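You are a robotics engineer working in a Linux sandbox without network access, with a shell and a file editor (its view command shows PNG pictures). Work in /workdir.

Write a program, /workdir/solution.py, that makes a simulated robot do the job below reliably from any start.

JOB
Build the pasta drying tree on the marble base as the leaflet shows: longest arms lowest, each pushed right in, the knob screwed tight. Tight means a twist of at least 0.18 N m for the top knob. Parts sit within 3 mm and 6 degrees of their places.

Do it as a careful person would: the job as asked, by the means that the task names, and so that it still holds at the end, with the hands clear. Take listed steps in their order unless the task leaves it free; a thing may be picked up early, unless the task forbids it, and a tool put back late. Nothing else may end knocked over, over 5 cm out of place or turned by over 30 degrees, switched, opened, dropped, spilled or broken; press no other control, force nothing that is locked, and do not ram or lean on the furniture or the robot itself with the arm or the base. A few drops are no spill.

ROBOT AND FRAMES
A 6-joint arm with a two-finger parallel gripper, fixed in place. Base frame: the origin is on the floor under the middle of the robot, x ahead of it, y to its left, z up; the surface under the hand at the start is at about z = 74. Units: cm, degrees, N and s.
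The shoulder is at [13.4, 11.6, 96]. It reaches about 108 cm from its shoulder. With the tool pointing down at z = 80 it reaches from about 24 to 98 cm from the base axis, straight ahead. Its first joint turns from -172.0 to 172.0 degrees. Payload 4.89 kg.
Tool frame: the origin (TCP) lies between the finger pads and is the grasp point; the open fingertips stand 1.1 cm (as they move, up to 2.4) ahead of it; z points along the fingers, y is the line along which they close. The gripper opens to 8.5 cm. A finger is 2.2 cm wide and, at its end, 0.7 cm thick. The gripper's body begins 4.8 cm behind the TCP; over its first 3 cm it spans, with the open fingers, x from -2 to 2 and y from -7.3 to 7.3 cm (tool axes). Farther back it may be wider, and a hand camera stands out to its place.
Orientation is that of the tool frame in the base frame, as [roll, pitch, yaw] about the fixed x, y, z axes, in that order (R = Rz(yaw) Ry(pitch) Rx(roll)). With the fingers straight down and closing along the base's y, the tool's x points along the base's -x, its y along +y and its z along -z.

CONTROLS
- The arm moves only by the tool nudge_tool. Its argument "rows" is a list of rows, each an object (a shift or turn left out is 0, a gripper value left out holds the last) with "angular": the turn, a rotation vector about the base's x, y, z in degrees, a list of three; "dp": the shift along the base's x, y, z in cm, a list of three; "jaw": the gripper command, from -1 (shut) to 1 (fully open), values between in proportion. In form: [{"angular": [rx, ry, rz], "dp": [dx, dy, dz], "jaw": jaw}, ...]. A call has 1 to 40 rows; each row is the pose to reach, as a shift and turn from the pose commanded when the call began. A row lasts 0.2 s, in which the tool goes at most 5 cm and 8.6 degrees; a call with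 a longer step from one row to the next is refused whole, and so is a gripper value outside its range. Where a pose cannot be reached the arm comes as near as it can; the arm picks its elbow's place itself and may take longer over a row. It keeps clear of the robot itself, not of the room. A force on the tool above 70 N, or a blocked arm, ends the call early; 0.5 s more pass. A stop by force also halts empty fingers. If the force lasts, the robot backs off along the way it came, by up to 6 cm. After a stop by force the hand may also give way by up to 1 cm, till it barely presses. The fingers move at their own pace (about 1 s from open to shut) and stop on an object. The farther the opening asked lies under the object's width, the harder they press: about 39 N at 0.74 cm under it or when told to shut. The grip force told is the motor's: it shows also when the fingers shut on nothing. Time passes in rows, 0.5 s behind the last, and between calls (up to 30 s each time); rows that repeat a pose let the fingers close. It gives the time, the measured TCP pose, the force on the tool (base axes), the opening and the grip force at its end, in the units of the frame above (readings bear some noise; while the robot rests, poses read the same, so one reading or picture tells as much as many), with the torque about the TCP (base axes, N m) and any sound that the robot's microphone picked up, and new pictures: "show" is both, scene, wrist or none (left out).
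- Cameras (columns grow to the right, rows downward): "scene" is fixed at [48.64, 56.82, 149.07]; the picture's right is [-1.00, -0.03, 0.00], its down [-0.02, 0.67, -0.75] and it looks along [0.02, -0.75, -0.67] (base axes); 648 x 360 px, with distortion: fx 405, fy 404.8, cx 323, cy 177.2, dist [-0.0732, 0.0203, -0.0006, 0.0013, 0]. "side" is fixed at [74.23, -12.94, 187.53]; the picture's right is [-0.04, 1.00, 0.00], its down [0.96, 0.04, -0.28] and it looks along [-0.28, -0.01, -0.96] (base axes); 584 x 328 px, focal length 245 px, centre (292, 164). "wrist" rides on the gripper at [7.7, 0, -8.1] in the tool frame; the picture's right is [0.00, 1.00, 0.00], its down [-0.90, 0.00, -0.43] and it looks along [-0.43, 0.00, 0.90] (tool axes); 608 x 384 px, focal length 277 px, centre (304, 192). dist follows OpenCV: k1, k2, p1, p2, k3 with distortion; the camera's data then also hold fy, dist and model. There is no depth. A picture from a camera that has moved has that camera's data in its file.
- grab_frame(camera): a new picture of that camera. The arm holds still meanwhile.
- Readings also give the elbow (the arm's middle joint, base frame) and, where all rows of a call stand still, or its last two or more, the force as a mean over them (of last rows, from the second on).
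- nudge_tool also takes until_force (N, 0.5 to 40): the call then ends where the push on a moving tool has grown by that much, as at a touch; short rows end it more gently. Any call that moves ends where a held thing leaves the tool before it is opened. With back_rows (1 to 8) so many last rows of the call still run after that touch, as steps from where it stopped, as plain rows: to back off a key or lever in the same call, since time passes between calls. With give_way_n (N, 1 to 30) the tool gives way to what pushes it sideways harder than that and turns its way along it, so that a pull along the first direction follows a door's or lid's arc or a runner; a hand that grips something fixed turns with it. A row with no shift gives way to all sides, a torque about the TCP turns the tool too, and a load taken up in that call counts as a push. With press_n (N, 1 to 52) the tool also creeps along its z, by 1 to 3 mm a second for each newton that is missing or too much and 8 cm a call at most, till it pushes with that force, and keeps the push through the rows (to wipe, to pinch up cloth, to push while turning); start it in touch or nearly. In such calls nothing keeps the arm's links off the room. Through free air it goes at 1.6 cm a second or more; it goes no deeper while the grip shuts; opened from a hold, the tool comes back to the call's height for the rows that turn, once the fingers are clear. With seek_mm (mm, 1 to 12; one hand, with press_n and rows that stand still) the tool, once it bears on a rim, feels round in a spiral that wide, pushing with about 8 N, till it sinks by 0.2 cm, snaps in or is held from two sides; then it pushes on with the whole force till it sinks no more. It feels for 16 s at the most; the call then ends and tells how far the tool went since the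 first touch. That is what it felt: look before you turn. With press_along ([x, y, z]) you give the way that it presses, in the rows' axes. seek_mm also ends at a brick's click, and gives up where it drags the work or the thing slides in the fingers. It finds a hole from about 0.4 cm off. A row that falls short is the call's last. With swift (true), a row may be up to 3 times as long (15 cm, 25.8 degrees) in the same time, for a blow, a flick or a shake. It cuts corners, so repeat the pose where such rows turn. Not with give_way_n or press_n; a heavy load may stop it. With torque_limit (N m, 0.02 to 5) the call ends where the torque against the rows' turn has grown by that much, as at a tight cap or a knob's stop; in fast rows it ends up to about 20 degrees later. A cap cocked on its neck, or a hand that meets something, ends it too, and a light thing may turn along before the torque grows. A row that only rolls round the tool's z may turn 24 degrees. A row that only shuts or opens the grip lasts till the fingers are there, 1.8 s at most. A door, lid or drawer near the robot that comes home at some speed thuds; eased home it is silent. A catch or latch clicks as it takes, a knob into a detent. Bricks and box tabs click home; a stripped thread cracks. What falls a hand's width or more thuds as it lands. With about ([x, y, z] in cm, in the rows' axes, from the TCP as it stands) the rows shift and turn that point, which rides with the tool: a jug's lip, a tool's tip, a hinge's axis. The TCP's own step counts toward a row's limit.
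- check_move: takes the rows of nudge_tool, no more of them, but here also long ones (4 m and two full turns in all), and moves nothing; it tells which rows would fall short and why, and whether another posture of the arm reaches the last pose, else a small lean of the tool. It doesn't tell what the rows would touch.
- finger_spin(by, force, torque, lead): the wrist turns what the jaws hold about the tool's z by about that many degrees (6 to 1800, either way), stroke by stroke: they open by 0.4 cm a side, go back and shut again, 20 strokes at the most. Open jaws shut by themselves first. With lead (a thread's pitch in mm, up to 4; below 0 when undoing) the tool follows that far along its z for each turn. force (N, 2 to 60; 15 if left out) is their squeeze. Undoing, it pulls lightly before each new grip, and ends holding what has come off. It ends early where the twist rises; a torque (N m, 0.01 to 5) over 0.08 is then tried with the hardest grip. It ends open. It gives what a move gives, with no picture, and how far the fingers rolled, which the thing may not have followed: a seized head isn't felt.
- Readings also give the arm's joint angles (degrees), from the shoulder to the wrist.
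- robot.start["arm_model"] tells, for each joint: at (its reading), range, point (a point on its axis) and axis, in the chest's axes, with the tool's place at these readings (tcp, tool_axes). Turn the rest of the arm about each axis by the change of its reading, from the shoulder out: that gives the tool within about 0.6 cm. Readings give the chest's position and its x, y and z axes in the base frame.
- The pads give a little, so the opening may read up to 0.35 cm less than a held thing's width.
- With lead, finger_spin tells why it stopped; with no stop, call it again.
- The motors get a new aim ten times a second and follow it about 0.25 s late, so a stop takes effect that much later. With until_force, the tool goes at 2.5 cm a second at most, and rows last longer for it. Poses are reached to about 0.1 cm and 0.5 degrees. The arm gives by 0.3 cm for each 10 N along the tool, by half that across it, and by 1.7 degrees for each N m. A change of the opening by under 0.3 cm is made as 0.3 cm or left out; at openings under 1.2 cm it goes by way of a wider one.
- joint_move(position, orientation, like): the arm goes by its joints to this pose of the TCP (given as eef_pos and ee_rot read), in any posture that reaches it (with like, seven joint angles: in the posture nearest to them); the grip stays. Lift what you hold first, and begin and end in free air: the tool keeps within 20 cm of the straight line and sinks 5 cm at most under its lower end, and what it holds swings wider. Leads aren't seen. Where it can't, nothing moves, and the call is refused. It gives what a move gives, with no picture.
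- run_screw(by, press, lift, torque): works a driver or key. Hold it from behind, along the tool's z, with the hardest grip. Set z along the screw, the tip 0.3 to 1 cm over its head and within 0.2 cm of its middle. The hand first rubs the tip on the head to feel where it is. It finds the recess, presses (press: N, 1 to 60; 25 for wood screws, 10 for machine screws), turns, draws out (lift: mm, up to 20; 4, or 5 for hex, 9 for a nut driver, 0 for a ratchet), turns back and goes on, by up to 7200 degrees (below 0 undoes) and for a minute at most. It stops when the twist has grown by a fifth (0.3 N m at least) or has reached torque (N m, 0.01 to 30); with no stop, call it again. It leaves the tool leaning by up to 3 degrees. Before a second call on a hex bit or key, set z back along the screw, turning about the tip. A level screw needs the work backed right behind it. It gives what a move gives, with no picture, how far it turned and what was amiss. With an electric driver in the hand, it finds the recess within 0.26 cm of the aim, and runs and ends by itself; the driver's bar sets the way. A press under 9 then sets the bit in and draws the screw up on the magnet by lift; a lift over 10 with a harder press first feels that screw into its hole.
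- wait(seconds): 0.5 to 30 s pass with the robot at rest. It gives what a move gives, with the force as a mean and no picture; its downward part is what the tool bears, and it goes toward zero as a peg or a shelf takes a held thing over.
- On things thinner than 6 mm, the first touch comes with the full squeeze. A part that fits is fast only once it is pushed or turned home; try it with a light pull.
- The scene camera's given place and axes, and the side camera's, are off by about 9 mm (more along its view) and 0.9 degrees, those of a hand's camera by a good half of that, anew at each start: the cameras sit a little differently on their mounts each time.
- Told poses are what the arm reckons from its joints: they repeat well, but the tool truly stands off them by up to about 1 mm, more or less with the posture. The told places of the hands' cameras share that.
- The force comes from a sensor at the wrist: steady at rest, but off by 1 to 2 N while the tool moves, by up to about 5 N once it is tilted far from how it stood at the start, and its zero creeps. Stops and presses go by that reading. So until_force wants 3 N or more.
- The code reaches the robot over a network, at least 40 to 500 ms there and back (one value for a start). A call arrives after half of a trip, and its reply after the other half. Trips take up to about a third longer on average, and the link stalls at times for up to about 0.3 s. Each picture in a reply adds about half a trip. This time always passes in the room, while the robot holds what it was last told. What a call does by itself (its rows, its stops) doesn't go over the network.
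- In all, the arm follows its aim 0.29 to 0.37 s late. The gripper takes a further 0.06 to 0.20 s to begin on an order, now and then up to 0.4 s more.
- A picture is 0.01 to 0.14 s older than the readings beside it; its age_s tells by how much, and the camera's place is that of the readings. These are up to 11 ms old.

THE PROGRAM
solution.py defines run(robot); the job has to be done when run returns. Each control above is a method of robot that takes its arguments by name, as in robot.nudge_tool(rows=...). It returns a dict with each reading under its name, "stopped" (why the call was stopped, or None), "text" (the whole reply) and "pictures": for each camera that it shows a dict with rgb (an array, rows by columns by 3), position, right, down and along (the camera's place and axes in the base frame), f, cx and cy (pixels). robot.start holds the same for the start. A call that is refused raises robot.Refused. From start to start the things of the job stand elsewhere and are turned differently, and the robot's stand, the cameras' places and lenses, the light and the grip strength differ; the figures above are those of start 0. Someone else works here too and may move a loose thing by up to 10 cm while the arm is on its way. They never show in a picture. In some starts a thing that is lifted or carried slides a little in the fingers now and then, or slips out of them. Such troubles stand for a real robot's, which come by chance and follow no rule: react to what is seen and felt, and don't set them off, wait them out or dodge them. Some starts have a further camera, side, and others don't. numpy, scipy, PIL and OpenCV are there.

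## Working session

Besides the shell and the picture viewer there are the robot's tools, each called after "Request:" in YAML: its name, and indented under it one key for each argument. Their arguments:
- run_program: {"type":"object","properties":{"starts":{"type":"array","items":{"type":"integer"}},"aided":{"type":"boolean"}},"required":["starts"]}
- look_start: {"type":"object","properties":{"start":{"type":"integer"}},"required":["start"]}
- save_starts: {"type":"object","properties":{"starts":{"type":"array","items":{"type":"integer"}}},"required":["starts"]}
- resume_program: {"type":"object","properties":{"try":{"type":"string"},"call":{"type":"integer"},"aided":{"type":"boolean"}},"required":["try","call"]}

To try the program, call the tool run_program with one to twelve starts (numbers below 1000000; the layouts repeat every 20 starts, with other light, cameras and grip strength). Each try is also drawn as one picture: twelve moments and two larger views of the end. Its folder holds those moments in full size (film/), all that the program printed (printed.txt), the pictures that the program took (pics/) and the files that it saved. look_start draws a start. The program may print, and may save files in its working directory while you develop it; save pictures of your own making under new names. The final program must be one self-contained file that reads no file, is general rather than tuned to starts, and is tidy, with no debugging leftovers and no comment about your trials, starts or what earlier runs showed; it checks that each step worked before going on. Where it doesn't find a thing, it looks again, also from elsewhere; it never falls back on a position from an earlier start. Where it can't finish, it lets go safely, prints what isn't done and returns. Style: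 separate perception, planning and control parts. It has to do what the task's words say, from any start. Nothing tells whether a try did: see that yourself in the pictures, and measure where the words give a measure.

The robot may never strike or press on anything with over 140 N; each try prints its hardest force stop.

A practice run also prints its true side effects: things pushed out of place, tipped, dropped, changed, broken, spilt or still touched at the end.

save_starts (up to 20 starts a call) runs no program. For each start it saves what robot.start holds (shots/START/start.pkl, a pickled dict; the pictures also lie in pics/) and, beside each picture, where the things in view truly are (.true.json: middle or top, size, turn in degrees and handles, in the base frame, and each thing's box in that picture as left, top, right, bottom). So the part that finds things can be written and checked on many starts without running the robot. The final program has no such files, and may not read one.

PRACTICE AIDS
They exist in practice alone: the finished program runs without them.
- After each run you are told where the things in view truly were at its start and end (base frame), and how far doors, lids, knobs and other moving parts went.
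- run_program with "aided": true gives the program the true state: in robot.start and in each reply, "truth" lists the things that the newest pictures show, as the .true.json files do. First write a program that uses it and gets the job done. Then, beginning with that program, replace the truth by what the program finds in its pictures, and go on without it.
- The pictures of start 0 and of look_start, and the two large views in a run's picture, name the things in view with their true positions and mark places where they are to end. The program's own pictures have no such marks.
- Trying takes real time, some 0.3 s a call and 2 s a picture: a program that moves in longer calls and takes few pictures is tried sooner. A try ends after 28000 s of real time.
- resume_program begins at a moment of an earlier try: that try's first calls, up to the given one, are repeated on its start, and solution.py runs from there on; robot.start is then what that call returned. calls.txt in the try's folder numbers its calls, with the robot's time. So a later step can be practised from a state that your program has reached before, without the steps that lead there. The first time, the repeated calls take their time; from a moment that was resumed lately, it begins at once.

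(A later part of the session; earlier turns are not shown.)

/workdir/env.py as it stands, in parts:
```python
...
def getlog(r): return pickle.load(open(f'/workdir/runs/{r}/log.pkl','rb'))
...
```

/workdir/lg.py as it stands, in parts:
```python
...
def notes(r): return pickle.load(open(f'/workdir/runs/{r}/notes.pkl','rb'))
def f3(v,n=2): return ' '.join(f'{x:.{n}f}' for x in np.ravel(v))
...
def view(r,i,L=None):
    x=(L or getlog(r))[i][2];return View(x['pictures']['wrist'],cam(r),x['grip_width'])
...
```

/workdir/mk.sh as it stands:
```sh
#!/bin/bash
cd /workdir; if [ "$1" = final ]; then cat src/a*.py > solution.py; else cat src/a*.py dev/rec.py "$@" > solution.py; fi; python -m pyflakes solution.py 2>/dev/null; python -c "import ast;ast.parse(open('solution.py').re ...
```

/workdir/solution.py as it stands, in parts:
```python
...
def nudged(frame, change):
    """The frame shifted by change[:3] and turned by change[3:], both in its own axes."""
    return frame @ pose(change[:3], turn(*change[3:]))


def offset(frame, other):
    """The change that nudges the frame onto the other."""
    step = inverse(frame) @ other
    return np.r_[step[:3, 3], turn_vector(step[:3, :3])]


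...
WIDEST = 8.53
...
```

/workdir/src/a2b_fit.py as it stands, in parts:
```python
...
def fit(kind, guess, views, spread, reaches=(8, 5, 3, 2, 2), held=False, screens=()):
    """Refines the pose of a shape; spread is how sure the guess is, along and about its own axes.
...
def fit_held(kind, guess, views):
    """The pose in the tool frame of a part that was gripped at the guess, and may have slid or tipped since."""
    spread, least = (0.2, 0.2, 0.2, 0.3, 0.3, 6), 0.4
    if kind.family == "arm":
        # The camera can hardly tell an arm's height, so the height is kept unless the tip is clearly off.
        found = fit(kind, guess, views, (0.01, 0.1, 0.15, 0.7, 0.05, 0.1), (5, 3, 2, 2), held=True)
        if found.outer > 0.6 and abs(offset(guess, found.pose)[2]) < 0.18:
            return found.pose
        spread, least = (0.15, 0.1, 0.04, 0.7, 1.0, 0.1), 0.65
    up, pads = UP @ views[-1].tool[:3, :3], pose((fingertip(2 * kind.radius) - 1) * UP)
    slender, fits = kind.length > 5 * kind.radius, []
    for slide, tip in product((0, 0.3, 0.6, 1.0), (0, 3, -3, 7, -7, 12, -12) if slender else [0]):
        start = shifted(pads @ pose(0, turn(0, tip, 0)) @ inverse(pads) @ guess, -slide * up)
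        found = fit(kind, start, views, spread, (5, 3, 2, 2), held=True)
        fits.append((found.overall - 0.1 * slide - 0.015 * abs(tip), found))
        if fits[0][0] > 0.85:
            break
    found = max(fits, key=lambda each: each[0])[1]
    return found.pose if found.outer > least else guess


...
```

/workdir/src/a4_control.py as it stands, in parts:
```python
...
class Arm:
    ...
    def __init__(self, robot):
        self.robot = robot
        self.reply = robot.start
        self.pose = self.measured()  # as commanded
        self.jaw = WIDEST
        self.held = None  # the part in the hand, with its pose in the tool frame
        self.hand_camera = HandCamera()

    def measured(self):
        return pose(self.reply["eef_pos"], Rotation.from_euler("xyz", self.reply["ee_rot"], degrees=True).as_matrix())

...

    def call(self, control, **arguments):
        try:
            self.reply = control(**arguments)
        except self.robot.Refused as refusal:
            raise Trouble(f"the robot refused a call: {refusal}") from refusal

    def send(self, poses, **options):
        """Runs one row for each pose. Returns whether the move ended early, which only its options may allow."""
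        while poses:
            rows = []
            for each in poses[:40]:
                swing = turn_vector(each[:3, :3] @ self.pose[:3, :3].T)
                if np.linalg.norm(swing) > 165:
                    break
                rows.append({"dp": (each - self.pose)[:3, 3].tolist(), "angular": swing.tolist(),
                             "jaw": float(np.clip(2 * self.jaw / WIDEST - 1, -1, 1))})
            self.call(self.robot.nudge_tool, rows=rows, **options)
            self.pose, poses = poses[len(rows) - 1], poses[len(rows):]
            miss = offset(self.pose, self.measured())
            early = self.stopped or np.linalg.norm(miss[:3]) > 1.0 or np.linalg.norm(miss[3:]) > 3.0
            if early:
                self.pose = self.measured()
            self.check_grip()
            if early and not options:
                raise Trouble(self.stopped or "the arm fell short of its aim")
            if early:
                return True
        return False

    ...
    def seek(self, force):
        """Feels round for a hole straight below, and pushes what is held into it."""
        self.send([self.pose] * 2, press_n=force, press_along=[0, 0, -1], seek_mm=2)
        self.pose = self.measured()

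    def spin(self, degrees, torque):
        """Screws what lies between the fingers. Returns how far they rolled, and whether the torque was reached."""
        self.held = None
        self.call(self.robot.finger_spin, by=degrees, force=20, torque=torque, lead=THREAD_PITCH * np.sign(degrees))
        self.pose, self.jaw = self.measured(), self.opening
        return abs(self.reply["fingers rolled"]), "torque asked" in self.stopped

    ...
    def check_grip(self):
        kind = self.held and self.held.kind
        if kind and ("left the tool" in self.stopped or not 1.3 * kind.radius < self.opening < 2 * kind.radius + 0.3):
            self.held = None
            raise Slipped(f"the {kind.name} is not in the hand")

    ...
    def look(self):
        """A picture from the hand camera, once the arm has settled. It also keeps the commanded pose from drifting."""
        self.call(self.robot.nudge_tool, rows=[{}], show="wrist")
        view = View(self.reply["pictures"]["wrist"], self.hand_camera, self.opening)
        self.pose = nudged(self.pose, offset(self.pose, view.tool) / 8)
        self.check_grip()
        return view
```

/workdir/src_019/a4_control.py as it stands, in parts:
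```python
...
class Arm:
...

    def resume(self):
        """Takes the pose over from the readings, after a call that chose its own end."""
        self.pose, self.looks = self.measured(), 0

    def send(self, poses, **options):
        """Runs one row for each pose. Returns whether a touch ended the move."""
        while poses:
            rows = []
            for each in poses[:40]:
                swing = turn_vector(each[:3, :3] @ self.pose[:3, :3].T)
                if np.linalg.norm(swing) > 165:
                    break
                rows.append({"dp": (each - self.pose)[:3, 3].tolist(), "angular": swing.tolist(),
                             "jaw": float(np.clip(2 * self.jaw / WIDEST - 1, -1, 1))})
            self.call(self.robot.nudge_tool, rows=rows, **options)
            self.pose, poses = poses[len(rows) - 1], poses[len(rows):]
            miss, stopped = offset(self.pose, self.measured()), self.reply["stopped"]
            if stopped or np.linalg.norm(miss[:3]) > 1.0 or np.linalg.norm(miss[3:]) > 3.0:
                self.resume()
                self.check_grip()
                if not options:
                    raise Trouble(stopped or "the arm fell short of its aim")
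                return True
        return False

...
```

```bash
cd /workdir; cat src/a5_job.py
```

```text
# ======================================================================================
# The job
# ======================================================================================

class Scout:
    """Looks round with the hand camera and finds out where everything is."""

    def __init__(self, arm, scene_camera):
        self.arm = arm
        self.site = None
        self.rounds = 0
        self.home = shifted(arm.pose, max(TABLE + 40 - arm.pose[2, 3], 0) * UP)
        eye, sight = np.array(scene_camera["position"]), np.array(scene_camera["along"])
        middle = eye + sight * (TABLE - eye[2]) / sight[2]
        self.area = upright(middle, azimuth(middle - SHOULDER))  # the fixed camera is aimed at the table

    def airspace(self, height):
        """The room below this height over the table, where anything may stand."""
        ahead = self.area[:3, 0]
        return Solid(upright(SHOULDER * (1, 1, 0) + 140 * ahead, azimuth(ahead)), (100, 200, TABLE + height))

    def overview(self):
        """Pictures of the whole table from above, each time from other places."""
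        arm, views = self.arm, []
        self.rounds += 1
        arm.jaw = WIDEST
        known, high = self.site.solids() if self.site else [], [self.airspace(29)]
        tilts, yaws = np.arange(-20, 56, 5), np.arange(0, 360, 10)
        side = np.sign(place(inverse(self.area), arm.pose[:3, 3])[1])
        for i, along in enumerate((48, 36, 22, 8, -8, -22, -36, -48)):
            spot = place(self.area, (14 if (i + self.rounds) % 2 else -8, side * along, 0))
            poses = viewpoints(spot, 50, yaws, tilts)
            twist = joints_for(poses)[:, 5] + 100 * side * np.sign(along)
            costs = np.abs(np.tile(tilts, len(yaws)) - 17) + 0.15 * np.abs(twist)
            goal = cheapest(poses, costs, arm.balls(), known + high)
            if goal is not None:
                arm.go(goal, known + high if views or not known else known)
                views.append(arm.look())
        return views

    def close_ups(self, shoulder):
        """Pictures of the top of the rod from all round."""
        arm, views = self.arm, []
        for yaw in azimuth(SHOULDER - shoulder) + np.arange(135, -141, -55):
            goal = cheapest(viewpoints(shoulder, 10, [yaw], [-20], 110), [0], arm.balls(), [self.airspace(29)], -1.5)
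            if goal is not None:
                arm.go(goal, [self.airspace(27)])
                views.append(arm.look())
        arm.move(shifted(arm.pose, 4 * UP))
        return views

    def round_the_tree(self):
        """Pictures of the tree from several sides."""
        arm, site, views = self.arm, self.site, []
        arm.jaw = WIDEST
        middle = place(site.rod, -9 * UP)
        turns, tilts = np.arange(-20, 21, 10), np.arange(20, 61, 10)
        costs = np.abs(box_corners(turns, tilts) - (0, 50)).sum(1)
        for yaw in azimuth(middle - SHOULDER) + np.array([-120, -40, 40, 120]):
            goal = cheapest(viewpoints(middle, 32, yaw + turns, tilts), costs, arm.balls(), site.solids(), 2.9)
            if goal is not None:
                arm.go(goal, site.solids())
                views.append(arm.look())
        return views

    def calibrate(self, views):
        """Learns the camera's place and colour cast, until the site is known."""
        if not self.site:
            greys = [warmth(view.smooth[60:230:4, 200:400:4]) for view in views[:8]]
            self.arm.hand_camera.cast, self.arm.hand_camera.error = float(np.median(greys)), calibrate(views)

    def find_rod(self, marble, views):
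        """The rod's frame, or None, from a rough pose of the marble. Adds the pictures that it takes to the views."""
        site = self.site
        if site and marble_has_stayed(site, views):
            return site.rod
        if marble is None:
            return None
        if site and PALE_HUB not in site.to_do():  # the top hub hides the rod
            return shifted(site.rod, (fit_marble(marble, views).pose - site.marble.pose)[:3, 3] * (1, 1, 0))
        close = self.close_ups(fit_marble(marble, views).pose[:3, 3] + ROD_SHOULDER * UP)
        views += close
        self.calibrate(views)
        middle = fit_marble(marble, views).pose[:2, 3]
        guess = upright((*middle, TABLE + MARBLE.length / 2 + ROD_SHOULDER), azimuth(site.rod[:3, 0]) if site else 0)
        return fit_rod(guess, close, 0.5, range(-45, 45, 5))

    def find_site(self, views):
        """Finds the table, the leaflet and the rod."""
        top = TopView(list(views), self.area, (60, 85))
        leaflet, rod = find_leaflet(top), self.find_rod(find_marble(top), views)
        if rod is None or leaflet is None and not self.site:
            raise Trouble("the marble base with its rod, or the leaflet, was not found")
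        if not self.site:
            self.site = Site(find_table(top), leaflet, rod)
            self.area = shifted(self.site.table.frame, self.site.table.half[2] * UP)
        self.site.rod, self.site.leaflet = rod, self.site.leaflet if leaflet is None else leaflet

    def take_stock(self, views):
        """Finds the loose parts and the racks. Returns whether all parts are there."""
        site, kinds = self.site, self.site.to_do()
        top = TopView(views, self.area, np.add(site.table.half[:2], 4), site.screens())
        allowed = top.within(Solid(self.area, site.table.half), -1.0)
        site.loose = find_parts(top, kinds, allowed)
        site.racks = find_racks(top, site.loose, allowed)
        return len(site.loose) == len(kinds)

    def explore(self):
        """Finds everything anew, with a second round of pictures if a part is missing."""
        if not self.rounds:
            self.arm.move(self.home)
        views = self.overview()
        self.calibrate(views)
        self.find_site(views)
        if not self.take_stock(views):
            self.take_stock(views + self.overview())


class Builder:
    """Builds the tree step by step."""

    PATIENCE = 8  # setbacks in a row, without a part built in between
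    TIGHT = 0.26  # N m
    WINDING = 1500  # the degrees that the knob needs at least to come down on the stack
    # Where an arm's tip is tried, above and beside the measured socket; it is measured anew for each round.
    PROBES = ([(0.06, 0), (0.23, 0), (-0.11, 0), (0.11, 0.16), (0.11, -0.16)],
              [(0.06, 0), (0.39, 0), (0.26, 0.16), (0.26, -0.16), (-0.07, 0.16), (-0.07, -0.16), (-0.27, 0),
               (0.56, 0), (0.44, 0.16), (0.44, -0.16), (-0.44, 0), (0.74, 0)])

    def __init__(self, robot):
        self.arm = Arm(robot)
        self.scout = Scout(self.arm, robot.start["pictures"]["scene"])
        self.origin = None  # where the held part was taken from
        self.wound, self.tight = 0.0, False  # how far the knob has been turned, and whether it is tight
        self.doubtful = []  # built arms that could be neither seen nor felt to be right in

    @property
    def site(self):
        return self.scout.site

    def go(self, goal):
        self.arm.go(goal, self.site.solids())

    def look_from(self, tools):
        views = []
        for tool in tools:
            self.go(tool)
            views.append(self.arm.look())
        return views

    # ---- Taking and leaving parts ----

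    def locate(self, part, hover):
        """The present pose of a loose part; one that lies is also looked at from the side."""
        arm, site = self.arm, self.site
        arm.jaw = jaw_gap(part.kind)
        asides = np.array([hover @ pose((0, side, -1)) for side in (5, -5)])
        aside = None if part.stands else cheapest(asides, -asides[:, 2, 3], hand_balls(arm.jaw), site.solids())
        views = self.look_from([hover] if aside is None else [aside, hover])
        found = fit_resting(part, views, site.screens(), (10, 6, 4, 2, 2), askew=len(views) > 1)
        if found.outer < 0.6:
            raise Trouble(f"the {part.kind.name} is not where it was")
        return found.pose

    def close_on(self, part, tool):
        """Comes in from the pose where the part was looked at, and grips it."""
        arm = self.arm
        arm.move(backed(tool, HOVER / 2))
        if arm.feel(tool, 0.5, 7):
            if offset(tool, arm.pose)[2] < -0.3:
                arm.move(backed(tool, HOVER))
                raise Trouble(f"the fingers met something on their way to the {part.kind.name}")
            arm.move(backed(arm.pose, 0.1))
        arm.grip(part)

    def take(self, plan, replan):
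        """Looks at the part from close by, grips it and lifts it. Returns the plan that it came to."""
        arm, part = self.arm, plan.part
        for _ in range(6):
            seen = self.locate(part, backed(plan.pick @ plan.grip, HOVER))
            change, had_fallen = offset(part.pose, seen), has_fallen(part)
            plan.pick, part.pose = seen @ inverse(part.pose) @ plan.pick, seen
            if np.linalg.norm(change[:3]) > 0.8 or np.linalg.norm(change[3:]) > 4 or has_fallen(part) > had_fallen:
                plan = replan(part)
                if plan is None:
                    break
                continue
            self.origin = plan.pick
            try:
                self.close_on(Part(part.kind, plan.pick), plan.pick @ plan.grip)
                arm.move(shifted(arm.pose, 2 * UP), shifted(arm.pose, LIFT * UP), step=1.5)
            except Slipped:
                continue
            self.site.loose.remove(part)
            return plan
        raise Trouble(f"the {part.kind.name} could not be picked up")

    def measure_held(self, views):
        held = self.arm.held
        held.pose = fit_held(held.kind, held.pose, views)

    def put_down(self, spot):
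        """Lowers the held part onto a spot until it rests there."""
        arm, kind = self.arm, self.arm.held.kind
        self.measure_held(self.look_from([shifted(arm.tool_for(spot), LIFT * UP)]))
        rest = arm.tool_for(spot)
        arm.move(shifted(rest, LIFT * UP))
        if arm.feel(shifted(rest, 1.2 * UP), 0.5, 7):
            arm.move(shifted(rest, LIFT * UP))
            raise Trouble(f"something is in the way of the {kind.name}")
        arm.feel(shifted(rest, -0.1 * UP), 0.12, 4)
        self.site.loose.append(Part(kind, spot))
        arm.release(kind)

    def put_away(self):
        """Leaves whatever is in the hand at a safe place."""
        for spot in places_to_leave(self.site, self.arm.held, self.origin) if self.arm.held else ():
            with suppress(Trouble):
                self.put_down(spot)
            if not self.arm.held:
                return
        if self.arm.held:
            raise Trouble(f"no place was found for the {self.arm.held.kind.name}")

    def bring_within_reach(self):
        """Moves the parts that could not be taken straight to their seats when their turn comes."""
        site, arm = self.site, self.arm
        for part, later in rehearse(site, arm.pose):
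            plan = plan_staging(site, part, later, arm.pose)
            if plan:
                self.put_down(self.take(plan, lambda seen: plan_staging(site, seen, later, arm.pose)).put)

    # ---- Sleeves, hubs and the knob. A seat is a pose in the rod's frame. ----

    def height_over(self, seat):
        return (self.arm.load - self.site.rod @ seat)[2, 3]

    def over_stud(self, seat):
        """Measures the rod and the held part against each other, and sets the part just over the stud."""
        site, arm = self.site, self.arm
        views = self.look_from(rod_lookouts(site.rod, arm.tool_for(site.rod @ seat)))
        self.measure_held(views)
        rod = fit_rod(site.rod, views, 0.5, held=arm.held.solid(0.1))
        if rod is None:
            raise Trouble("the rod is not where it was")
        site.rod = rod
        above = arm.tool_for(entry(arm.held.kind, rod, rod @ seat, STAND_OFF))
        arm.move(climb(arm.pose, above), above, above)
        arm.move(shifted(above, (0.5 - STAND_OFF) * UP))

    def onto_rod(self, seat, depth):
        """Lowers the held part until the stud is this deep in it; it feels round for the stud if it has to."""
        arm = self.arm
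        for _ in range(3):
            self.over_stud(seat)
            start = arm.pose
            deep = shifted(start, -(0.5 + depth) * UP)
            if arm.feel(shifted(deep, -0.6 * UP), 0.1, 4) and arm.pose[2, 3] > deep[2, 3]:
                arm.seek(8)
            if arm.pose[2, 3] < deep[2, 3] + 0.15:
                return
            arm.move(shifted(arm.pose, (start[2, 3] + STAND_OFF - arm.pose[2, 3]) * UP), step=0.5)
        raise Trouble(f"the {arm.held.kind.name} does not go onto the rod")

    def slide_down(self, seat):
        """Lowers the held sleeve or hub down the rod. Returns whether it is felt to land at its seat."""
        arm = self.arm
        self.onto_rod(seat, STUD.length + 0.75)
        if self.height_over(seat) > 0.8:
            arm.feel(shifted(arm.pose, (0.6 - self.height_over(seat)) * UP), 0.5, 9)
        landed = arm.feel(shifted(arm.pose, (-0.4 - self.height_over(seat)) * UP), 0.1, 4)
        return landed and abs(self.height_over(seat)) < 0.3

    def thread(self, seat):
        """Builds in the held sleeve or hub."""
        site, arm, kind = self.site, self.arm, self.arm.held.kind
        lookout = backed(arm.tool_for(site.rod @ seat), HOVER)
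        try:
            felt = self.slide_down(seat)
            arm.release(kind)
        except Slipped:  # it may have slid home by itself
            felt = False
            arm.set_jaw(jaw_gap(kind))
        found = fit_on_rod(site, Part(kind, seat), self.look_from([lookout]))
        change = offset(site.rod @ seat, found.pose)
        seen = found.outer > 0.4 and abs(change[2]) < 0.3
        if not (felt or seen):
            raise Trouble(f"the {kind.name} does not sit where it belongs")
        site.built.append(Part(kind, seat @ upright(0, seen * change[5])))

    def set_knob(self, seat):
        """Sets the held knob on the stud, and keeps hold of it."""
        self.onto_rod(seat, 0.42)
        self.site.built.append(Part(KNOB, seat))
        self.wound = 0.0

    def return_to_knob(self):
        site, arm = self.site, self.arm
        knob, = site.built_in("knob")
        tool = shifted(site.rod @ knob.pose @ grip_at(KNOB, 0), 0.3 * UP)
        arm.jaw = jaw_gap(KNOB)
        self.go(backed(tool, HOVER))
        try:
            self.close_on(site.in_room(knob), tool)
        except Slipped:
            site.built.remove(knob)
            arm.release(KNOB)
            raise

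    def tighten(self):
        """Screws the knob down. If it binds too soon, its thread has caught askew: it is undone and begun again."""
        arm = self.arm
        if not arm.held:
            self.return_to_knob()
        try:
            for _ in range(8):
                rolled, binds = arm.spin(1800, self.TIGHT)
                self.wound += rolled
                self.tight = binds and self.wound > self.WINDING
                if self.tight:
                    return
                if binds:
                    self.wound = max(self.wound - arm.spin(-self.wound - 90, 1.0)[0], 0.0)
            raise Trouble("the knob does not get tight")
        finally:
            arm.release(KNOB)

    # ---- Arms ----

    def measure_socket(self, seat):
        """Measures the held arm and the hub. Returns the seat as it is seen, at the height that the stack gives it."""
        site, arm, kind = self.site, self.arm, self.arm.held.kind
        hub, views = site.hub_for(kind), self.look_from(socket_lookouts(site, site.rod @ seat, arm.held))
        self.measure_held(views)
        found = fit_hub(site, hub, views, [Part(kind, view.tool @ arm.held.pose).solid(0.1) for view in views])
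        if found.outer > 0.5:
            return levelled(inverse(site.rod) @ found.pose @ inverse(hub.pose) @ seat, seat[2, 3])
        if marble_has_stayed(site, views):
            return seat
        raise Trouble(f"the {hub.kind.name} is not where it was")

    def probe(self, aim):
        """Pushes the held arm along its axis until it meets something. Returns what it lacks, if it has gone in."""
        arm = self.arm
        before = arm.tool_for(backed(aim, SOCKET_DEPTH + 0.4))
        arm.move(before)
        touched = arm.feel(arm.tool_for(backed(aim, -0.8)), 0.1, 3)
        lack = -offset(aim, arm.load)[2]
        if touched and lack < SOCKET_DEPTH / 2:
            return lack
        arm.move(before, step=0.5)
        return None

    def push_in(self, seat):
        """Sets the held arm into its socket."""
        site, arm, kind = self.site, self.arm, self.arm.held.kind
        for probes in self.PROBES:
            part = Part(kind, self.measure_socket(seat))
            aim = site.rod @ part.pose
            self.go(arm.tool_for(entry(kind, site.rod, aim, STAND_OFF)))
            for up, aside in probes:
                lack = self.probe(shifted(aim, up * UP + aside * np.cross(UP, aim[:3, 2])))
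                if lack is not None:
                    site.built.append(part)
                    arm.release(kind)
                    self.push_home(part, [arm.look()], felt=-0.25 < lack < 0.12)
                    return
            arm.move(arm.tool_for(entry(kind, site.rod, aim, STAND_OFF)))
        raise Trouble(f"the {kind.name} does not go into its socket")

    def seen_lack(self, part, views):
        """What a built arm lacks to its seat in these pictures, or None if it isn't seen. Notes the way it points."""
        site = self.site
        found = fit_in_socket(site, part, views)
        if not found.support[FLANK] > 0.4:
            return None
        ends = [place(frame, -part.kind.length / 2 * UP) for frame in (inverse(site.rod) @ found.pose, part.pose)]
        part.pose = upright(0, azimuth(ends[0]) - azimuth(ends[1])) @ part.pose
        return -offset(site.rod @ part.pose, found.pose)[2]

    def push_on(self, part, grip, lack):
        """Takes hold of a built arm, lifts it level so that it cannot bind, and pushes. Returns how far it went."""
        site, arm, kind = self.site, self.arm, part.kind
        seat = site.rod @ part.pose
        hanging = sagging(kind, seat, lack)
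        arm.jaw = REGRIP_GAP
        self.go(backed(hanging @ grip, HOVER))
        try:
            self.close_on(Part(kind, hanging), hanging @ grip)
        except Slipped:
            site.built.remove(part)
            arm.release(kind)
            raise Trouble(f"the {kind.name} is not in its socket") from None
        try:
            arm.move(arm.tool_for(backed(seat, lack + 0.1)), step=0.2)
            arm.feel(arm.tool_for(backed(seat, -1.0)), 0.1, 3)
            return lack + offset(seat, arm.load)[2]
        finally:
            arm.release(kind)

    def push_home(self, part, views, felt=True):
        """Returns whether a built arm is right in. It is pushed on until it is seen so, or goes no farther."""
        for _ in range(3):
            lack = self.seen_lack(part, views)
            if felt and lack is not None and lack < 0.2:
                return True
            grip = plan_regrip(self.site, part)
            if grip is None:
                break
            if self.push_on(part, grip, np.clip(lack or 0, 0, 1.2)) < 0.15:
                return True
            views, felt = [self.arm.look()], True
        return False

    def inspect(self):
        """Looks the finished tree over."""
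        self.doubtful = self.site.built_in("arm")
        views = self.scout.round_the_tree()
        self.doubtful = [part for part in self.doubtful if not self.push_home(part, views)]

    # ---- The whole ----

    def step(self, kind):
        """Fetches a part of this kind and builds it in."""
        site, arm = self.site, self.arm
        parts = next_choice(site, kind)
        plan = parts and plan_part(site, parts, arm.pose)
        if not plan:
            raise Trouble(f"no {kind.name} was found within reach")
        plan = self.take(plan, lambda seen: plan_part(site, [seen], arm.pose))
        build_in = self.push_in if kind in ARMS else self.set_knob if kind is KNOB else self.thread
        build_in(inverse(site.rod) @ plan.put)

    def to_do(self):
        return self.site.to_do() if self.site else LEAFLET_STEPS

    def carry_on(self):
        """Looks round, and does all that is left to do."""
        self.put_away()
        self.scout.explore()
        self.bring_within_reach()
        while self.to_do():
            self.step(self.to_do()[0])
        if not self.tight:
            self.tighten()
        self.inspect()

    def build(self):
        setbacks = []
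        while setbacks.count(len(self.to_do())) < self.PATIENCE:
            try:
                self.carry_on()
                break
            except (Trouble, ValueError) as trouble:
                print(f"Setback: {trouble}.")
                setbacks.append(len(self.to_do()))
        if self.site:
            with suppress(Trouble):
                self.put_away()
            with suppress(Trouble):
                self.go(self.scout.home)

    def left_undone(self):
        return ([f"a {kind.name} is not built in" for kind in self.to_do()]
                + [f"a {part.kind.name} may not be right in" for part in self.doubtful]
                + ["the knob is not tight"] * (not self.tight))


def run(robot):
    builder = Builder(robot)
    builder.build()
    undone = builder.left_undone()
    print("Not done: " + "; ".join(undone) + "." if undone else "The tree is built and its knob is tight.")
```

```bash
cd /workdir; cat dev/rec.py; cat lg.py; cat lc.py; cat dev/x.py | head -60
```

```text
# ---------------- development harness ----------------
import pickle, time, sys, traceback
np.set_printoptions(precision=3, suppress=True, linewidth=170)
_REC = None
def _plain(x):
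    if isinstance(x, Kind): return x.name
    if isinstance(x, Part): return ('Part', x.kind.name, x.pose.copy())
    if isinstance(x, Solid): return ('Solid', x.frame, tuple(x.half))
    if isinstance(x, Fit): return ('Fit', x.pose, x.support)
    if isinstance(x, Plan): return ('Plan', _plain(x.part), x.pick, x.grip, x.put, x.cost)
    if isinstance(x, View): return ('View', x.call)
    if isinstance(x, Site): return dict(table=_plain(x.table), leaflet=x.leaflet, rod=x.rod, loose=_plain(x.loose), racks=_plain(x.racks), built=_plain(x.built))
    if isinstance(x, (list, tuple)): return [_plain(y) for y in x]
    if isinstance(x, dict): return {k: _plain(y) for k, y in x.items()}
    return x if isinstance(x, (np.ndarray, float, int, str, bool, np.generic, type(None))) else None
class Rec:
    def __init__(s, robot):
        s.r = robot; s.start = robot.start; s.Refused = robot.Refused; s.log = [('start', {}, robot.start)]; s.notes = []; s.depth = 0
    def __getattr__(s, name):
        f = getattr(s.r, name)
        def call(**kw):
            try: r = f(**kw)
            except Exception as e:
                s.log.append((name, kw, {'refused': str(e)})); raise
            s.log.append((name, kw, r)); return r
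        return call
    def save(s): pickle.dump(s.log, open('log.pkl', 'wb')); pickle.dump(s.notes, open('notes.pkl', 'wb'))
def _trace(name):
    f = globals()[name]
    def g(*a, **k):
        args = _plain(a), _plain(k); _REC.depth += 1
        try: r = f(*a, **k)
        finally: _REC.depth -= 1
        if not _REC.depth: _REC.notes.append((len(_REC.log) - 1, name, args, _plain(r)))
        return r
    globals()[name] = g
def _method(cls, name):
    f = getattr(cls, name)
    def g(self, *a, **k):
        sc = getattr(self, 'scout', self); arm = self.arm
        _REC.notes.append((len(_REC.log) - 1, '>' + name, _plain(a), dict(site=_plain(sc.site), held=_plain(arm.held), pose=arm.pose, jaw=arm.jaw, area=sc.area, cam=(arm.hand_camera.error, arm.hand_camera.cast), origin=getattr(self, 'origin', None))))
        try:
            r = f(self, *a, **k); _REC.notes.append((len(_REC.log) - 1, '<' + name, _plain(a), _plain(r))); return r
        except Trouble as e:
            if not hasattr(e, 'noted'): e.noted = 1; _REC.notes.append((len(_REC.log) - 1, '!' + name, str(e), None))
            raise
    setattr(cls, name, g)
_K = {k.name: k for k in LEAFLET_STEPS}
def _site(d):
    s=Site(Solid(*d['table'][1:]),d['leaflet'],d['rod']);s.loose=[Part(_K[p[1]],p[2]) for p in d['loose']];s.built=[Part(_K[p[1]],p[2]) for p in d['built']];s.racks=[Solid(*r[1:]) for r in d['racks']];return s
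def _restore(robot, blob):
    import base64
    d = pickle.loads(base64.b64decode(blob)); robot.start = dict(robot.start, pictures={'scene': dict(position=[0, 0, 150], along=[.6, 0, -.8])})
    b = Builder(robot); b.scout.site = _site(d['site']); b.scout.area = d['area']; b.arm.pose = d['pose']; b.arm.jaw = d['jaw']; b.origin = d.get('origin')
    b.arm.held = d['held'] and Part(_K[d['held'][1]], d['held'][2]); b.arm.hand_camera.error, b.arm.hand_camera.cast = d['cam']
    return b
_init = View.__init__
def _view(s, *a): _init(s, *a); s.call = len(_REC.log) - 1
View.__init__ = _view
for _n in ('fit', 'fit_held', 'fit_rod', 'fit_resting', 'find_parts', 'plan_part', 'plan_staging', 'calibrate', 'find_marble', 'find_leaflet', 'fit_in_socket', 'fit_hub', 'fit_on_rod', 'marble_has_stayed'): _trace(_n)
for _n in ('explore', 'take_stock', 'take', 'put_down', 'thread', 'push_in', 'set_knob', 'tighten', 'step', 'inspect', 'push_home', 'bring_within_reach', 'probe', 'push_on', 'seen_lack', 'slide_down', 'measure_socket'):
    for _c in (Builder, Scout):
        if hasattr(_c, _n): _method(_c, _n)
_run = run
def run(robot):
    global _REC
    _REC = robot = Rec(robot)
    try: (globals().get('experiment') or _run)(robot)
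    except Exception: print(traceback.format_exc()[-900:])
    finally: robot.save()
from env import *
def notes(r): return pickle.load(open(f'/workdir/runs/{r}/notes.pkl','rb'))
def f3(v,n=2): return ' '.join(f'{x:.{n}f}' for x in np.ravel(v))
def show(r,a=0,b=9999,calls=True):
    L=getlog(r);N=notes(r)
    for i in range(a,min(b+1,len(L))):
        n,k,x=L[i]
        if calls and i:
            o=' '.join(f'{q}={k[q]}' for q in k if q not in('rows','show','press_along'))
            w=k.get('rows',[{}]);d=w[-1].get('dp',(0,0,0))
            if 'refused' in x: print(i,'REFUSED',x['refused'])
            else: print(i,f"{x['time_s']:.0f}s",'look' if k.get('show') else f"{len(w)}r[{f3(d,1)}] {o}",'@',f3(x['eef_pos']),'F',f3(x['force'],1),f"w{x['grip_width']:.2f}",(x['stopped'] or '')[:70])
        for c,name,args,res in N:
            if c!=i: continue
            if name[0]=='!': print('   ',name,args)
            elif name[0]=='>':
                if name in('>step','>explore','>inspect'): print('   ',name,args[0] if args else '')
            elif name[0]=='<':
                if name in('<probe','<push_on','<seen_lack','<slide_down','<push_home'): print('   ',name,res)
            elif name=='fit': print('   ',name,args[0][0],f3(offset(args[0][1],res[1])),'|',f3(res[2]))
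            elif name=='fit_held': print('   ',name,args[0][0],f3(offset(args[0][1],res)))
            elif name in('fit_hub','fit_on_rod','fit_in_socket'): print('   ',name,f3(offset(args[0][0]['rod']@args[0][1][2],res[1])),'|',f3(res[2]))
            elif name=='fit_resting': print('   ',name,f3(offset(args[0][0][2],res[1])),'|',f3(res[2]))
            elif name=='fit_rod': print('   ',name,None if res is None else f3(offset(args[0][0],res)))
            elif name=='find_parts': print('   ',name,len(res),'of',len(args[0][1]))
            elif name.startswith('plan') and i>31: print('   ',name,res and f"tilt {np.degrees(np.arccos(-(res[2]@res[3])[2,2].clip(-1,1))):.0f} roll {np.degrees(np.arcsin((res[4]@res[3])[2,1])):.0f} cost {res[5]:.1f}")
def cam(r):
    c=[x[3]['cam'] for x in notes(r) if x[1][0]=='>'][-1];return HandCamera(*c)
def view(r,i,L=None):
    x=(L or getlog(r))[i][2];return View(x['pictures']['wrist'],cam(r),x['grip_width'])
K={k.name:k for k in LEAFLET_STEPS}
def mksite(d):
    s=Site(Solid(*d['table'][1:]),d['leaflet'],d['rod']);s.loose=[Part(K[p[1]],p[2]) for p in d['loose']];s.built=[Part(K[p[1]],p[2]) for p in d['built']];s.racks=[Solid(*r[1:]) for r in d['racks']];return s
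def blob(r,call,name='>step'):
    import base64
    x=[x for x in notes(r) if x[1]==name and x[0]==call][0];return f"_BLOB={base64.b64encode(pickle.dumps(x[3])).decode()!r}\n_ARGS={base64.b64encode(pickle.dumps(x[2])).decode()!r}\n"
if __name__=='__main__': show(sys.argv[1],*map(int,sys.argv[2:]))
from lg import *
def compact(r,only=None):
    L=getlog(r);N=notes(r);line='';out=[]
    def flush():
        nonlocal line
        if line: out.append(line)
        line=''
    ev=sorted([(c,1,i,(name,args,res)) for i,(c,name,args,res) in enumerate(N)]+[(i,0,0,x) for i,x in enumerate(L) if i])
    for c,t,_,e in ev:
        if t==0:
            n,k,x=e
            if 'refused' in x: line+=' REFUSED'
            elif n=='finger_spin': line+=f" spin[{x['text'][:200]}]"
            elif k.get('seek_mm'): line+=' SEEK'
            elif x['stopped'] and 'changed by as much' not in x['stopped']: line+=f" STOP{c}[{x['stopped'][:60]}]"
            elif k.get('until_force')==3: line+=f" P{x['stopped'].split()[3][:-1] if x['stopped'] else '-'}/{len(k['rows'])}"
            continue
        name,args,res=e
        if name in('>step','>explore','>inspect','>put_down'): flush();line=f"{c} {L[c][2].get('time_s',0):.0f}s {name[1:]} {args[0] if name=='>step' else ''}"
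        elif name[0]=='!': line+=f' !!{args}'
        elif name=='fit_held':
            o=offset(args[0][1],res[1]);line+=f" H({f3(o[:3])},{o[4]:.1f}|{np.nanmin(res[2][:2]):.2f})"
        elif name=='fit' and 'marble' not in args[0][0]:
            o=offset(args[0][1],res[1]);line+=f" F({f3(o[:3])},{o[5]:.1f}|{f3(res[2][1:])})"
        elif name=='fit_in_socket':
            o=offset(res[0],res[1][1]);line+=f" S({o[2]:.2f}|{f3(res[1][2][:2])})"
        elif name=='find_parts': line+=f' {len(res)}/{len(args[0][1])}'
    flush()
    return out
if __name__=='__main__':
    for r in sys.argv[1:]:
        print('==',r)
        for l in compact(r): print(l)
_BLOB='gASVRRIAAAAAAAB9lCiMBHNpdGWUfZQojAV0YWJsZZSMBVNvbGlklIwWbnVtcHkuX2NvcmUubXVsdGlhcnJheZSMDF9yZWNvbnN0cnVjdJSTlIwFbnVtcHmUjAduZGFycmF5lJOUSwCFlEMBYpSHlFKUKEsBSwRLBIaUaAiMBWR0eXBllJOUjAJmOJSJiIeUUpQoSwOMATyUTk5OSv////9K/////0sAdJRiiUOALjkHhyiG5j/HII549brmPwAAAAAAAAAAGqWFDyFQSkDHII549brmvy45B4cohuY/AAAAAAAAAAD+4Kc92wE3wAAAAAAAAAAAAAAAAAAAAAAAAAAAAADwPwAAAAAAAFJAAAAAAAAAAAAAAAAAAAAAAAAAAAAAAAAAAAAAAAAA8D+UdJRiaAWMBnNjYWxhcpSTlGgRjAJmOJSJiIeUUpQoSwNoFU5OTkr/////Sv////9LAHSUYkMIAAAAAAAAMkCUhpRSlGgaaB1DCAAAAAAAAE5AlIaUUpRHQAAAAAAAAACHlIeUjAdsZWFmbGV0lGgHaApLAIWUaAyHlFKUKEsBSwRLBIaUaBSJQ4BCoAgmkbflP209p2+mgOc/AAAAAAAAAAC199kUzeVCQG09p2+mgOe/QqAIJpG35T8AAAAAAAAAALk/d1MuJkzAAAAAAAAAAAAAAAAAAAAAAAAAAAAAAPA/AAAAAACAUkAAAAAAAAAAAAAAAAAAAAAAAAAAAAAAAAAAAAAAAADwP5R0lGKMA3JvZJRoB2gKSwCFlGgMh5RSlChLAUsESwSGlGgUiUOAdUK/WzH97z+RypBDIc6aPwAAAAAAAAAAgSygVgmaTECRypBDIc6av3VCv1sx/e8/AAAAAAAAAADZU8RB+d43wAAAAAAAAAAAAAAAAAAAAAD////////vP83MzMzMLFlAAAAAAAAAAAAAAAAAAAAAAAAAAAAAAAAAAAAAAAAA8D+UdJRijAVsb29zZZRdlCiMBFBhcnSUjAptZWRpdW0gYXJtlGgHaApLAIWUaAyHlFKUKEsBSwRLBIaUaBSJQ4Ab4cRtKg3xvvw6/Tzpu+s/KzCsoSjt37/0xYPHcuZRQHbHs1W1I/0+Ywf1oSjt3z+WAMA86bvrP9RqxN9A1BlAOsK4////7z9O8FnLOfuOPqjZZQZn4QC/v9atTmoIU0AAAAAAAAAAAAAAAAAAAAAAAAAAAAAAAAAAAAAAAADwP5R0lGKHlGg3jAhsb25nIGFybZRoB2gKSwCFlGgMh5RSlChLAUsESwSGlGgUiUOAXaqlsbxqJL84QKRD8R/Uv3HjgyJ0YO4/Qxy/Ev1EPEBIm0pLTcsLP6pDYCl0YO6/ua3YPvEf1L+aAFpraIlBwBd3u/j//+8/slkxTReGtj7jV3Yl9ZAlP6TRZXUVCVNAAAAAAAAAAAAAAAAAAAAAAAAAAAAAAAAAAAAAAAAA8D+UdJRih5RoN2g4aAdoCksAhZRoDIeUUpQoSwFLBEsEhpRoFIlDgPaE9DTE8Ae/it9etNe96z9LGheKcebfv9YHn0QiNVFAxn8Q7Q94FD/O61WMcebfPymde7LXves/N90+uZtqE0DJu839///vPwhm/nl8XaY+QiDA0CW2F78LqzodzQhTQAAAAAAAAAAAAAAAAAAAAAAAAAAAAAAAAAAAAAAAAPA/lHSUYoeUaDdoQGgHaApLAIWUaAyHlFKUKEsBSwRLBIaU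aBSJQ4Bo77EIL3YbP+rqL6tzNdS/hRK5B+Jc7j8r7AtIUj46QCMBHUbguwK/R9TTCuJc7r9kewSpczXUv2lVW0vGkkTAKB62/P//7z9bKGZKlbGrviClmravAx2/0gl0RQgKU0AAAAAAAAAAAAAAAAAAAAAAAAAAAAAAAAAAAAAAAADwP5R0lGKHlGg3jAlzaG9ydCBhcm2UaAdoCksAhZRoDIeUUpQoSwFLBEsEhpRoFIlDgANzF3n9xAy/lmF0nV/C6z/jXq4lqdbfv25Ct7bll1JAo4stNO2lGT9c7+0oqdbfP0cmfppfwus/oHzEj44dIEBdQJ/8///vP9eY6qGd+rG+KfOEg79nHb8g+QOazQhTQAAAAAAAAAAAAAAAAAAAAAAAAAAAAAAAAAAAAAAAAPA/lHSUYoeUaDdoOGgHaApLAIWUaAyHlFKUKEsBSwRLBIaUaBSJQ4AnLBF+jNg0v7sYA/IaJNS/D6FBd8Nf7j9/Jr8EkTI4QACU9862Yxw/3Rvek8Nf7r9dNgTeGiTUv5PhRm5VnUfA9Dax4f//7z+7jyD93pbGPpk+8lsxBTY/uXs0YQ4MU0AAAAAAAAAAAAAAAAAAAAAAAAAAAAAAAAAAAAAAAADwP5R0lGKHlGg3jAxzaG9ydCBzbGVldmWUaAdoCksAhZRoDIeUUpQoSwFLBEsEhpRoFIlDgJGF4+b//+8/9jO9wibDMr8IgSgdDjccv6JJeDdCgTdAhrkOKf/CMj+Unwfo///vP1+b8GsvdRa/BeS81DQETcDGHwVkszgcP2v1ev0dcxY/R4/r+v//7z84y76nsfZSQAAAAAAAAAAAAAAAAAAAAAAAAAAAAAAAAAAAAAAAAPA/lHSUYoeUaDdoVmgHaApLAIWUaAyHlFKUKEsBSwRLBIaUaBSJQ4CRbU6XTSAcv/idrVX6QNS/F+ppivZa7j9XD4VpKTg5QBL9OuH5TwQ/lUqrjfZa7r84IyVT+kDUv4BWF6sjGEbA88SB/P//7z+nstYIqXbHPoOoKf0K5R0/Rvqs+pUKU0AAAAAAAAAAAAAAAAAAAAAAAAAAAAAAAAAAAAAAAADwP5R0lGKHlGg3aDhoB2gKSwCFlGgMh5RSlChLAUsESwSGlGgUiUOAeI5f7Aps9L4XwVswuCTUv9E29YupX+4/UxzdTexFPUDCqVpkSTvaPl+sEIypX+6/07BKMLgk1L9wbW2oVwVAwPI+4////+8/aWHykYH9ib5Wh7kovHL1PgopBv6lCFNAAAAAAAAAAAAAAAAAAAAAAAAAAAAAAAAAAAAAAAAA8D+UdJRih5RoN2hWaAdoCksAhZRoDIeUUpQoSwFLBEsEhpRoFIlDgK4o4RdA7Se/5zNxC+Ar1L/AwuWceV7uP36thJSTPjtAWeY18avsDD+gwlCmeV7uv6epTQbgK9S/Uq7NHhsPQ8BZ4jz2///vP6EddRwzt9W+FnQtaoL8KD8FaNppIQlTQAAAAAAAAAAAAAAAAAAAAAAAAAAAAAAAAAAAAAAAAPA/lHSUYoeUaDeMCGRhcmsgaHVilGgHaApLAIWUaAyHlFKUKEsBSwRLBIaUaBSJQ4AQuRe6OFrvP9tdE2/Rnsm/7sJ8F3xYAD95wwMaHn5JQElPi27Rnsk/UoRaujha7z+0b6jonNrmPvjOhQ0ytyLATPfGhpEoAb+ZAnkZ7ZvSvkMLtf///+8/eSkp9cjMUkAAAAAAAAAAAAAAAAAAAAAAAAAAAAAAAAAAAAAAAADwP5R0lGKHlGg3jARrbm9ilGgHaApLAIWUaAyHlFKUKEsBSwRLBIaUaBSJQ4Cul+/////vPy7iLsqUWOq+iYQk+vfd4j7+mzzTelZHQDrBqGqkWOo+jC3q////7z9SPydgJYHqvhgjqDdcbkTAH+XKJ+Ld4r4AfrboNIHqPi927////+8/4YSU5Nz+UkAAAAAAAAAAAAAAAAAAAAAAAAAAAAAAAAAAAAAAAADwP5R0lGKHlGg3aFZoB2gKSwCFlGgMh5RSlChLAUsESwSGlGgUiUOAbu5ljWnvsT5fUSohObfrP5ll3sps/d+/dBONumWkT0AlR2seBeC/vgC23sps/d8/EAgqITm36z/e4HoCFjn6P2as/////+8/z3TEkAGCWT4s9K05QUnCPtTARYwSCFNAAAAAAAAAAAAAAAAAAAAAAAAAAAAAAAAAAAAAAAAA8D+UdJRih5RljAVyYWNrc5RdlChoBGgHaApLAIWUaAyHlFKUKEsBSwRLBIaUaBSJQ4Dh5NJV0qfrP/icwvNIGeC/AAAAAAAAAAC9EPIFVpFRQPicwvNIGeA/4eTSVdKn6z8AAAAAAAAAAHg6sVdumxZAAAAAAAAAAAAAAAAAAAAAAAAAAAAAAPA/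AAAAAACAUkAAAAAAAAAAAAAAAAAAAAAAAAAAAAAAAAAAAAAAAADwP5R0lGJHQCWlHHmZmZpHQBPg9fMzMzNHQAC4UeuFHriHlIeUaARoB2gKSwCFlGgMh5RSlChLAUsESwSGlGgUiUOAd3yT67lP7j/sWnSQ3IPUPwAAAAAAAAAAWWMUbtjYOkDtWnSQ3IPUv3d8k+u5T+4/AAAAAAAAAACAEzf6acVDwAAAAAAAAAAAAAAAAAAAAAD////////vPwAAAAAAgFJAAAAAAAAAAAAAAAAAAAAAAAAAAAAAAAAAAAAAAAAA8D+UdJRiR0AT+6PzMzMzR0Alnnk5mZmaR0AAuFHrhR64h5SHlGWMBWJ1aWx0lF2UKGg3jAtsb25nIHNsZWV2ZZRoB2gKSwCFlGgMh5RSlChLAUsESwSGlGgUiUOAZXhcedb/3z+PARvlhrbrPwAAAAAAAAAAAAAAAAAAAACPARvlhrbrv2V4XHnW/98/AAAAAAAAAAAAAAAAAAAAAAAAAAAAAAAAAAAAAAAAAAD+///////vP8zMzMzMTDPAAAAAAAAAAAAAAAAAAAAAAAAAAAAAAAAAAAAAAAAA8D+UdJRih5RoN4wIcGFsZSBodWKUaAdoCksAhZRoDIeUUpQoSwFLBEsEhpRoFIlDgEbD7v///+8/jCxdw2mb8L4AAAAAAAAAAAAAAAAAAAAAHTBdw2mb8D5Hw+7////vPwAAAAAAAAAAAAAAAAAAAAAAAAAAAAAAAAAAAAAAAAAA/v//////7z8wMzMzMzMqwAAAAAAAAAAAAAAAAAAAAAAAAAAAAAAAAAAAAAAAAPA/lHSUYoeUaDdoQGgHaApLAIWUaAyHlFKUKEsBSwRLBIaUaBSJQ4AAAAAAAAAAAEbD7v///++/e1xcw2mb8D4AAHzwjUQivwAAAAAAAAAAeFpcw2mb8L5Hw+7////vv5wekJmZmSFA/P//////7z8AAAAAAAAAAAAAAAAAAAAAMDMzMzMzKsAAAAAAAAAAAAAAAAAAAAAAAAAAAAAAAAAAAAAAAADwP5R0lGKHlGV1jARoZWxklGg3aEBoB2gKSwCFlGgMh5RSlChLAUsESwSGlGgUiUOAlC1y165t4T83dxXvPoE3Pf1MKZVj1uo/AFT6HJbd07/gtzNQ+ZNFPaqRuOj//+8/0f4i12x1d7wAAAAAAIBUveESrahj1uq/BQm2GyMGQr2HA8HKrm3hP8Dj2S53g/4/AAAAAAAAAAAAAAAAAAAAAAAAAAAAAAAAAAAAAAAA8D+UdJRih5SMBHBvc2WUaAdoCksAhZRoDIeUUpQoSwFLBEsEhpRoFIlDgLbw8kVX0No/zRftRwC467/Mn5pFUW3RPxNwrtfea1BAf5fSm8M9579vUKKXuvrfvyJiCA72Nd6/ifBEdl7aD0CQNl6sO3DhPyKGoSuSZ84+Y/VeiLvU6r/qcx40IPpUQAAAAAAAAAAAAAAAAAAAAAAAAAAAAAAAAAAAAAAAAPA/lHSUYowDamF3lEcAAAAAAAAAAIwEYXJlYZRoB2gKSwCFlGgMh5RSlChLAUsESwSGlGgUiUOALjkHhyiG5j/HII549brmPwAAAAAAAAAAGqWFDyFQSkDHII549brmvy45B4cohuY/AAAAAAAAAAD+4Kc92wE3wAAAAAAAAAAAAAAAAAAAAAAAAAAAAADwPwAAAAAAgFJAAAAAAAAAAAAAAAAAAAAAAAAAAAAAAAAAAAAAAAAA8D+UdJRijANjYW2UaAdoCksAhZRoDIeUUpQoSwFLBoWUaBSJQzBlIKYkx7u2P5aP+UwqTNA/EpDOxhkJ6j9l+erpaifgP3Z/cuVEcs4/+YcWmkVe2b+UdJRiRz+SRd9gAAAAhpSMBm9yaWdpbpRoB2gKSwCFlGgMh5RSlChLAUsESwSGlGgUiUOAAhtQa7LmJ7/L98IzALjrv8wyqFy6+t8/x92vUMiEUEDBz9gwMTE1P8u3XoC6+t+/3W5cEwC4678QSi/nZHQKQIs3Adv//+8/G14HK5Jnzj7s8bA8DVQ4P4VWTiX2CFNAAAAAAAAAAAAAAAAAAAAAAAAAAAAAAAAAAAAAAAAA8D+UdJRidS4='
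_ARGS='gASVDgEAAAAAAABdlIwWbnVtcHkuX2NvcmUubXVsdGlhcnJheZSMDF9yZWNvbnN0cnVjdJSTlIwFbnVtcHmUjAduZGFycmF5lJOUSwCFlEMBYpSHlFKUKEsBSwRLBIaUaASMBWR0eXBllJOUjAJmOJSJiIeUUpQoSwOMATyUTk5OSv////9K/////0sAdJRiiUOAs9tPAmMx0T6orT+8jArwPkbD7v///+8/mB6QmZmZIcBeGorBfZDQv7gYOEfd6O6/fhZcw2mb8D4AAH7wjUQivxC/SEfd6O4/jQaTwX2Q0L8AAAAAAAAAADAzMzMzMyrAAAAAAAAAAAAAAAAAAAAAAAAAAAAAAAAAAAAAAAAA8D+UdJRiYS4='

def experiment(robot):
    import base64
    b=_restore(robot,_BLOB);arm=b.arm;site=b.site;seat=pickle.loads(base64.b64decode(_ARGS))[0];kind=arm.held.kind
    def true_lack(part):
        T=[t for t in arm.reply.get('truth',[]) if t['name']==kind.name];s=site.rod@part.pose
        if not T: return None
        t=min(T,key=lambda t:np.linalg.norm(t['centre']-s[:3,3]));return np.round([-(t['centre']-s[:3,3])@s[:3,2],t['centre'][2]-s[2,3]],2)
    for n,(short,blind) in enumerate(((.9,False),(.9,True),(.45,True))):
        if n:
            parts=next_choice(site,kind);plan=plan_part(site,parts,arm.pose)
            plan=b.take(plan,lambda seen: plan_part(site,[seen],arm.pose));seat=inverse(site.rod)@plan.put
        part=Part(kind,b.measure_socket(seat));aim=site.rod@part.pose
        b.go(arm.tool_for(entry(kind,site.rod,aim,STAND_OFF)))
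        for up,aside in b.PROBES[0]:
            a=shifted(aim,up*UP+aside*np.cross(UP,aim[:3,2]));before=arm.tool_for(backed(a,2.4));arm.move(before)
            if not arm.feel(arm.tool_for(backed(a,short)),.1,3): break
            print('miss',up,aside,-offset(a,arm.load)[2]);arm.move(before)
        site.built.append(part);arm.release(kind)
        lack=b.seen_lack(part,[arm.look()]);print('seen',lack,'true',true_lack(part))
        for k in range(2):
            grip=plan_regrip(site,part)
            if grip is None: print('no grip');break
            tr=b.push_on(part,grip,0 if blind else np.clip(lack or 0,0,1.2));lack=b.seen_lack(part,[arm.look()])
            print('  travel %.2f'%tr,'seen',lack,'true',true_lack(part))
```

```bash
cd /workdir; python - <<'E'
import re
p='src/a4_control.py';s=open(p).read()
s=s.replace("""        self.pose = self.measured()  # as commanded
        self.jaw = WIDEST
""","""        self.pose = self.measured()  # as commanded
        self.readings = 1  # on how many readings that pose rests
        self.jaw = WIDEST
""")
s=s.replace("""            if early:
                self.pose = self.measured()
            self.check_grip()
""","""            if early:
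                self.resume()
            self.check_grip()
""")
s=s.replace("""    def call(self, control, **arguments):
""","""    def resume(self):
        \"\"\"Takes up the pose at which the robot has ended a call by itself.\"\"\"
        self.pose, self.readings = self.measured(), 1

    def call(self, control, **arguments):
""")
s=s.replace("""seek_mm=2)
        self.pose = self.measured()
""","""seek_mm=2)
        self.resume()
""")
s=s.replace("""        self.pose, self.jaw = self.measured(), self.opening
""","""        self.resume()
        self.jaw = self.opening
""")
s=s.replace("""        self.pose = nudged(self.pose, offset(self.pose, view.tool) / 8)
""","""        self.readings = min(self.readings + 1, 8)
        self.pose = nudged(self.pose, offset(self.pose, view.tool) / self.readings)
""")
open(p,'w').write(s)
p='src/a2b_fit.py';s=open(p).read()
s=s.replace("""        found = fit(kind, guess, views, (0.01, 0.1, 0.15, 0.7, 0.05, 0.1), (5, 3, 2, 2), held=True)
        if found.outer > 0.6 and abs(offset(guess, found.pose)[2]) < 0.18:""","""        found = fit(kind, guess, views, (0.01, 0.1, 0.15, 0.7, 0.05, 0.1), (5, 3, 2, 2), held=True)
        if found.outer > 0.6 and abs(offset(guess, found.pose)[2]) < 0.12:""")
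open(p,'w').write(s)
E
cat > lc.py <<'E'
from lg import *
def compact(r):
    L=getlog(r);N=notes(r);line='';out=[]
    def flush():
        nonlocal line
        if line: out.append(line)
        line=''
    ev=sorted([(c,1,i,(name,args,res)) for i,(c,name,args,res) in enumerate(N)]+[(i,0,0,x) for i,x in enumerate(L) if i])
    for c,t,_,e in ev:
        if t==0:
            n,k,x=e
            if 'refused' in x: line+=' REFUSED'
            elif n=='finger_spin': line+=f" spin[{x['fingers rolled']:.0f} {(x['stopped'] or '')[:60]}]"
            elif k.get('seek_mm'): line+=' SEEK'
            elif x['stopped'] and 'changed by as much' not in x['stopped']: line+=f" STOP{c}[{x['stopped'][:60]}]"
            continue
        name,args,res=e
        if name in('>step','>explore','>inspect','>put_down'): flush();line=f"{c} {L[c][2].get('time_s',0):.0f}s {name[1:]} {args[0] if name=='>step' else ''}"
        elif name[0]=='!': line+=f' !!{c}:{args}'
        elif name=='fit_held':
            o=offset(args[0][1],res);line+=f" H({f3(o[:3])},{o[4]:.1f})"
        elif name=='fit_resting':
            o=offset(args[0][0][2],res[1])
            if np.linalg.norm(o[:3])>.3 or np.nanmin(res[2][:2])<.7: line+=f" L({f3(o[:3],1)}|{f3(res[2],1)})"
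        elif name in('fit_hub','fit_on_rod'):
            o=offset(args[0][0]['rod']@args[0][1][2],res[1]);line+=f" F({f3(o[:3])},{o[5]:.1f}|{f3(res[2][1:],1)})"
        elif name=='<probe': line+=' x' if res is None else f' P{res:.2f}'
        elif name=='<seen_lack': line+=' S-' if res is None else f' S{res:.2f}'
        elif name=='<push_on': line+=f' PUSH{res:.2f}'
        elif name=='<push_home' and not res: line+=' DOUBT'
        elif name=='<slide_down' and not res: line+=' UNFELT'
        elif name=='find_parts': line+=f' {len(res)}/{len(args[0][1])}'
    flush();out.append(f'end {len(L)} calls {L[-1][2].get("time_s",0):.0f}s')
    return out
if __name__=='__main__':
    for r in sys.argv[1:]:
        print('==',r)
        for l in compact(r): print(l)
E
./mk.sh; grep -c experiment solution.py; df -h /workdir | tail -1; du -sh runs
```

```text
1
/dev/vda        252G  3.6G   78G   5% /
2.0G	runs
```

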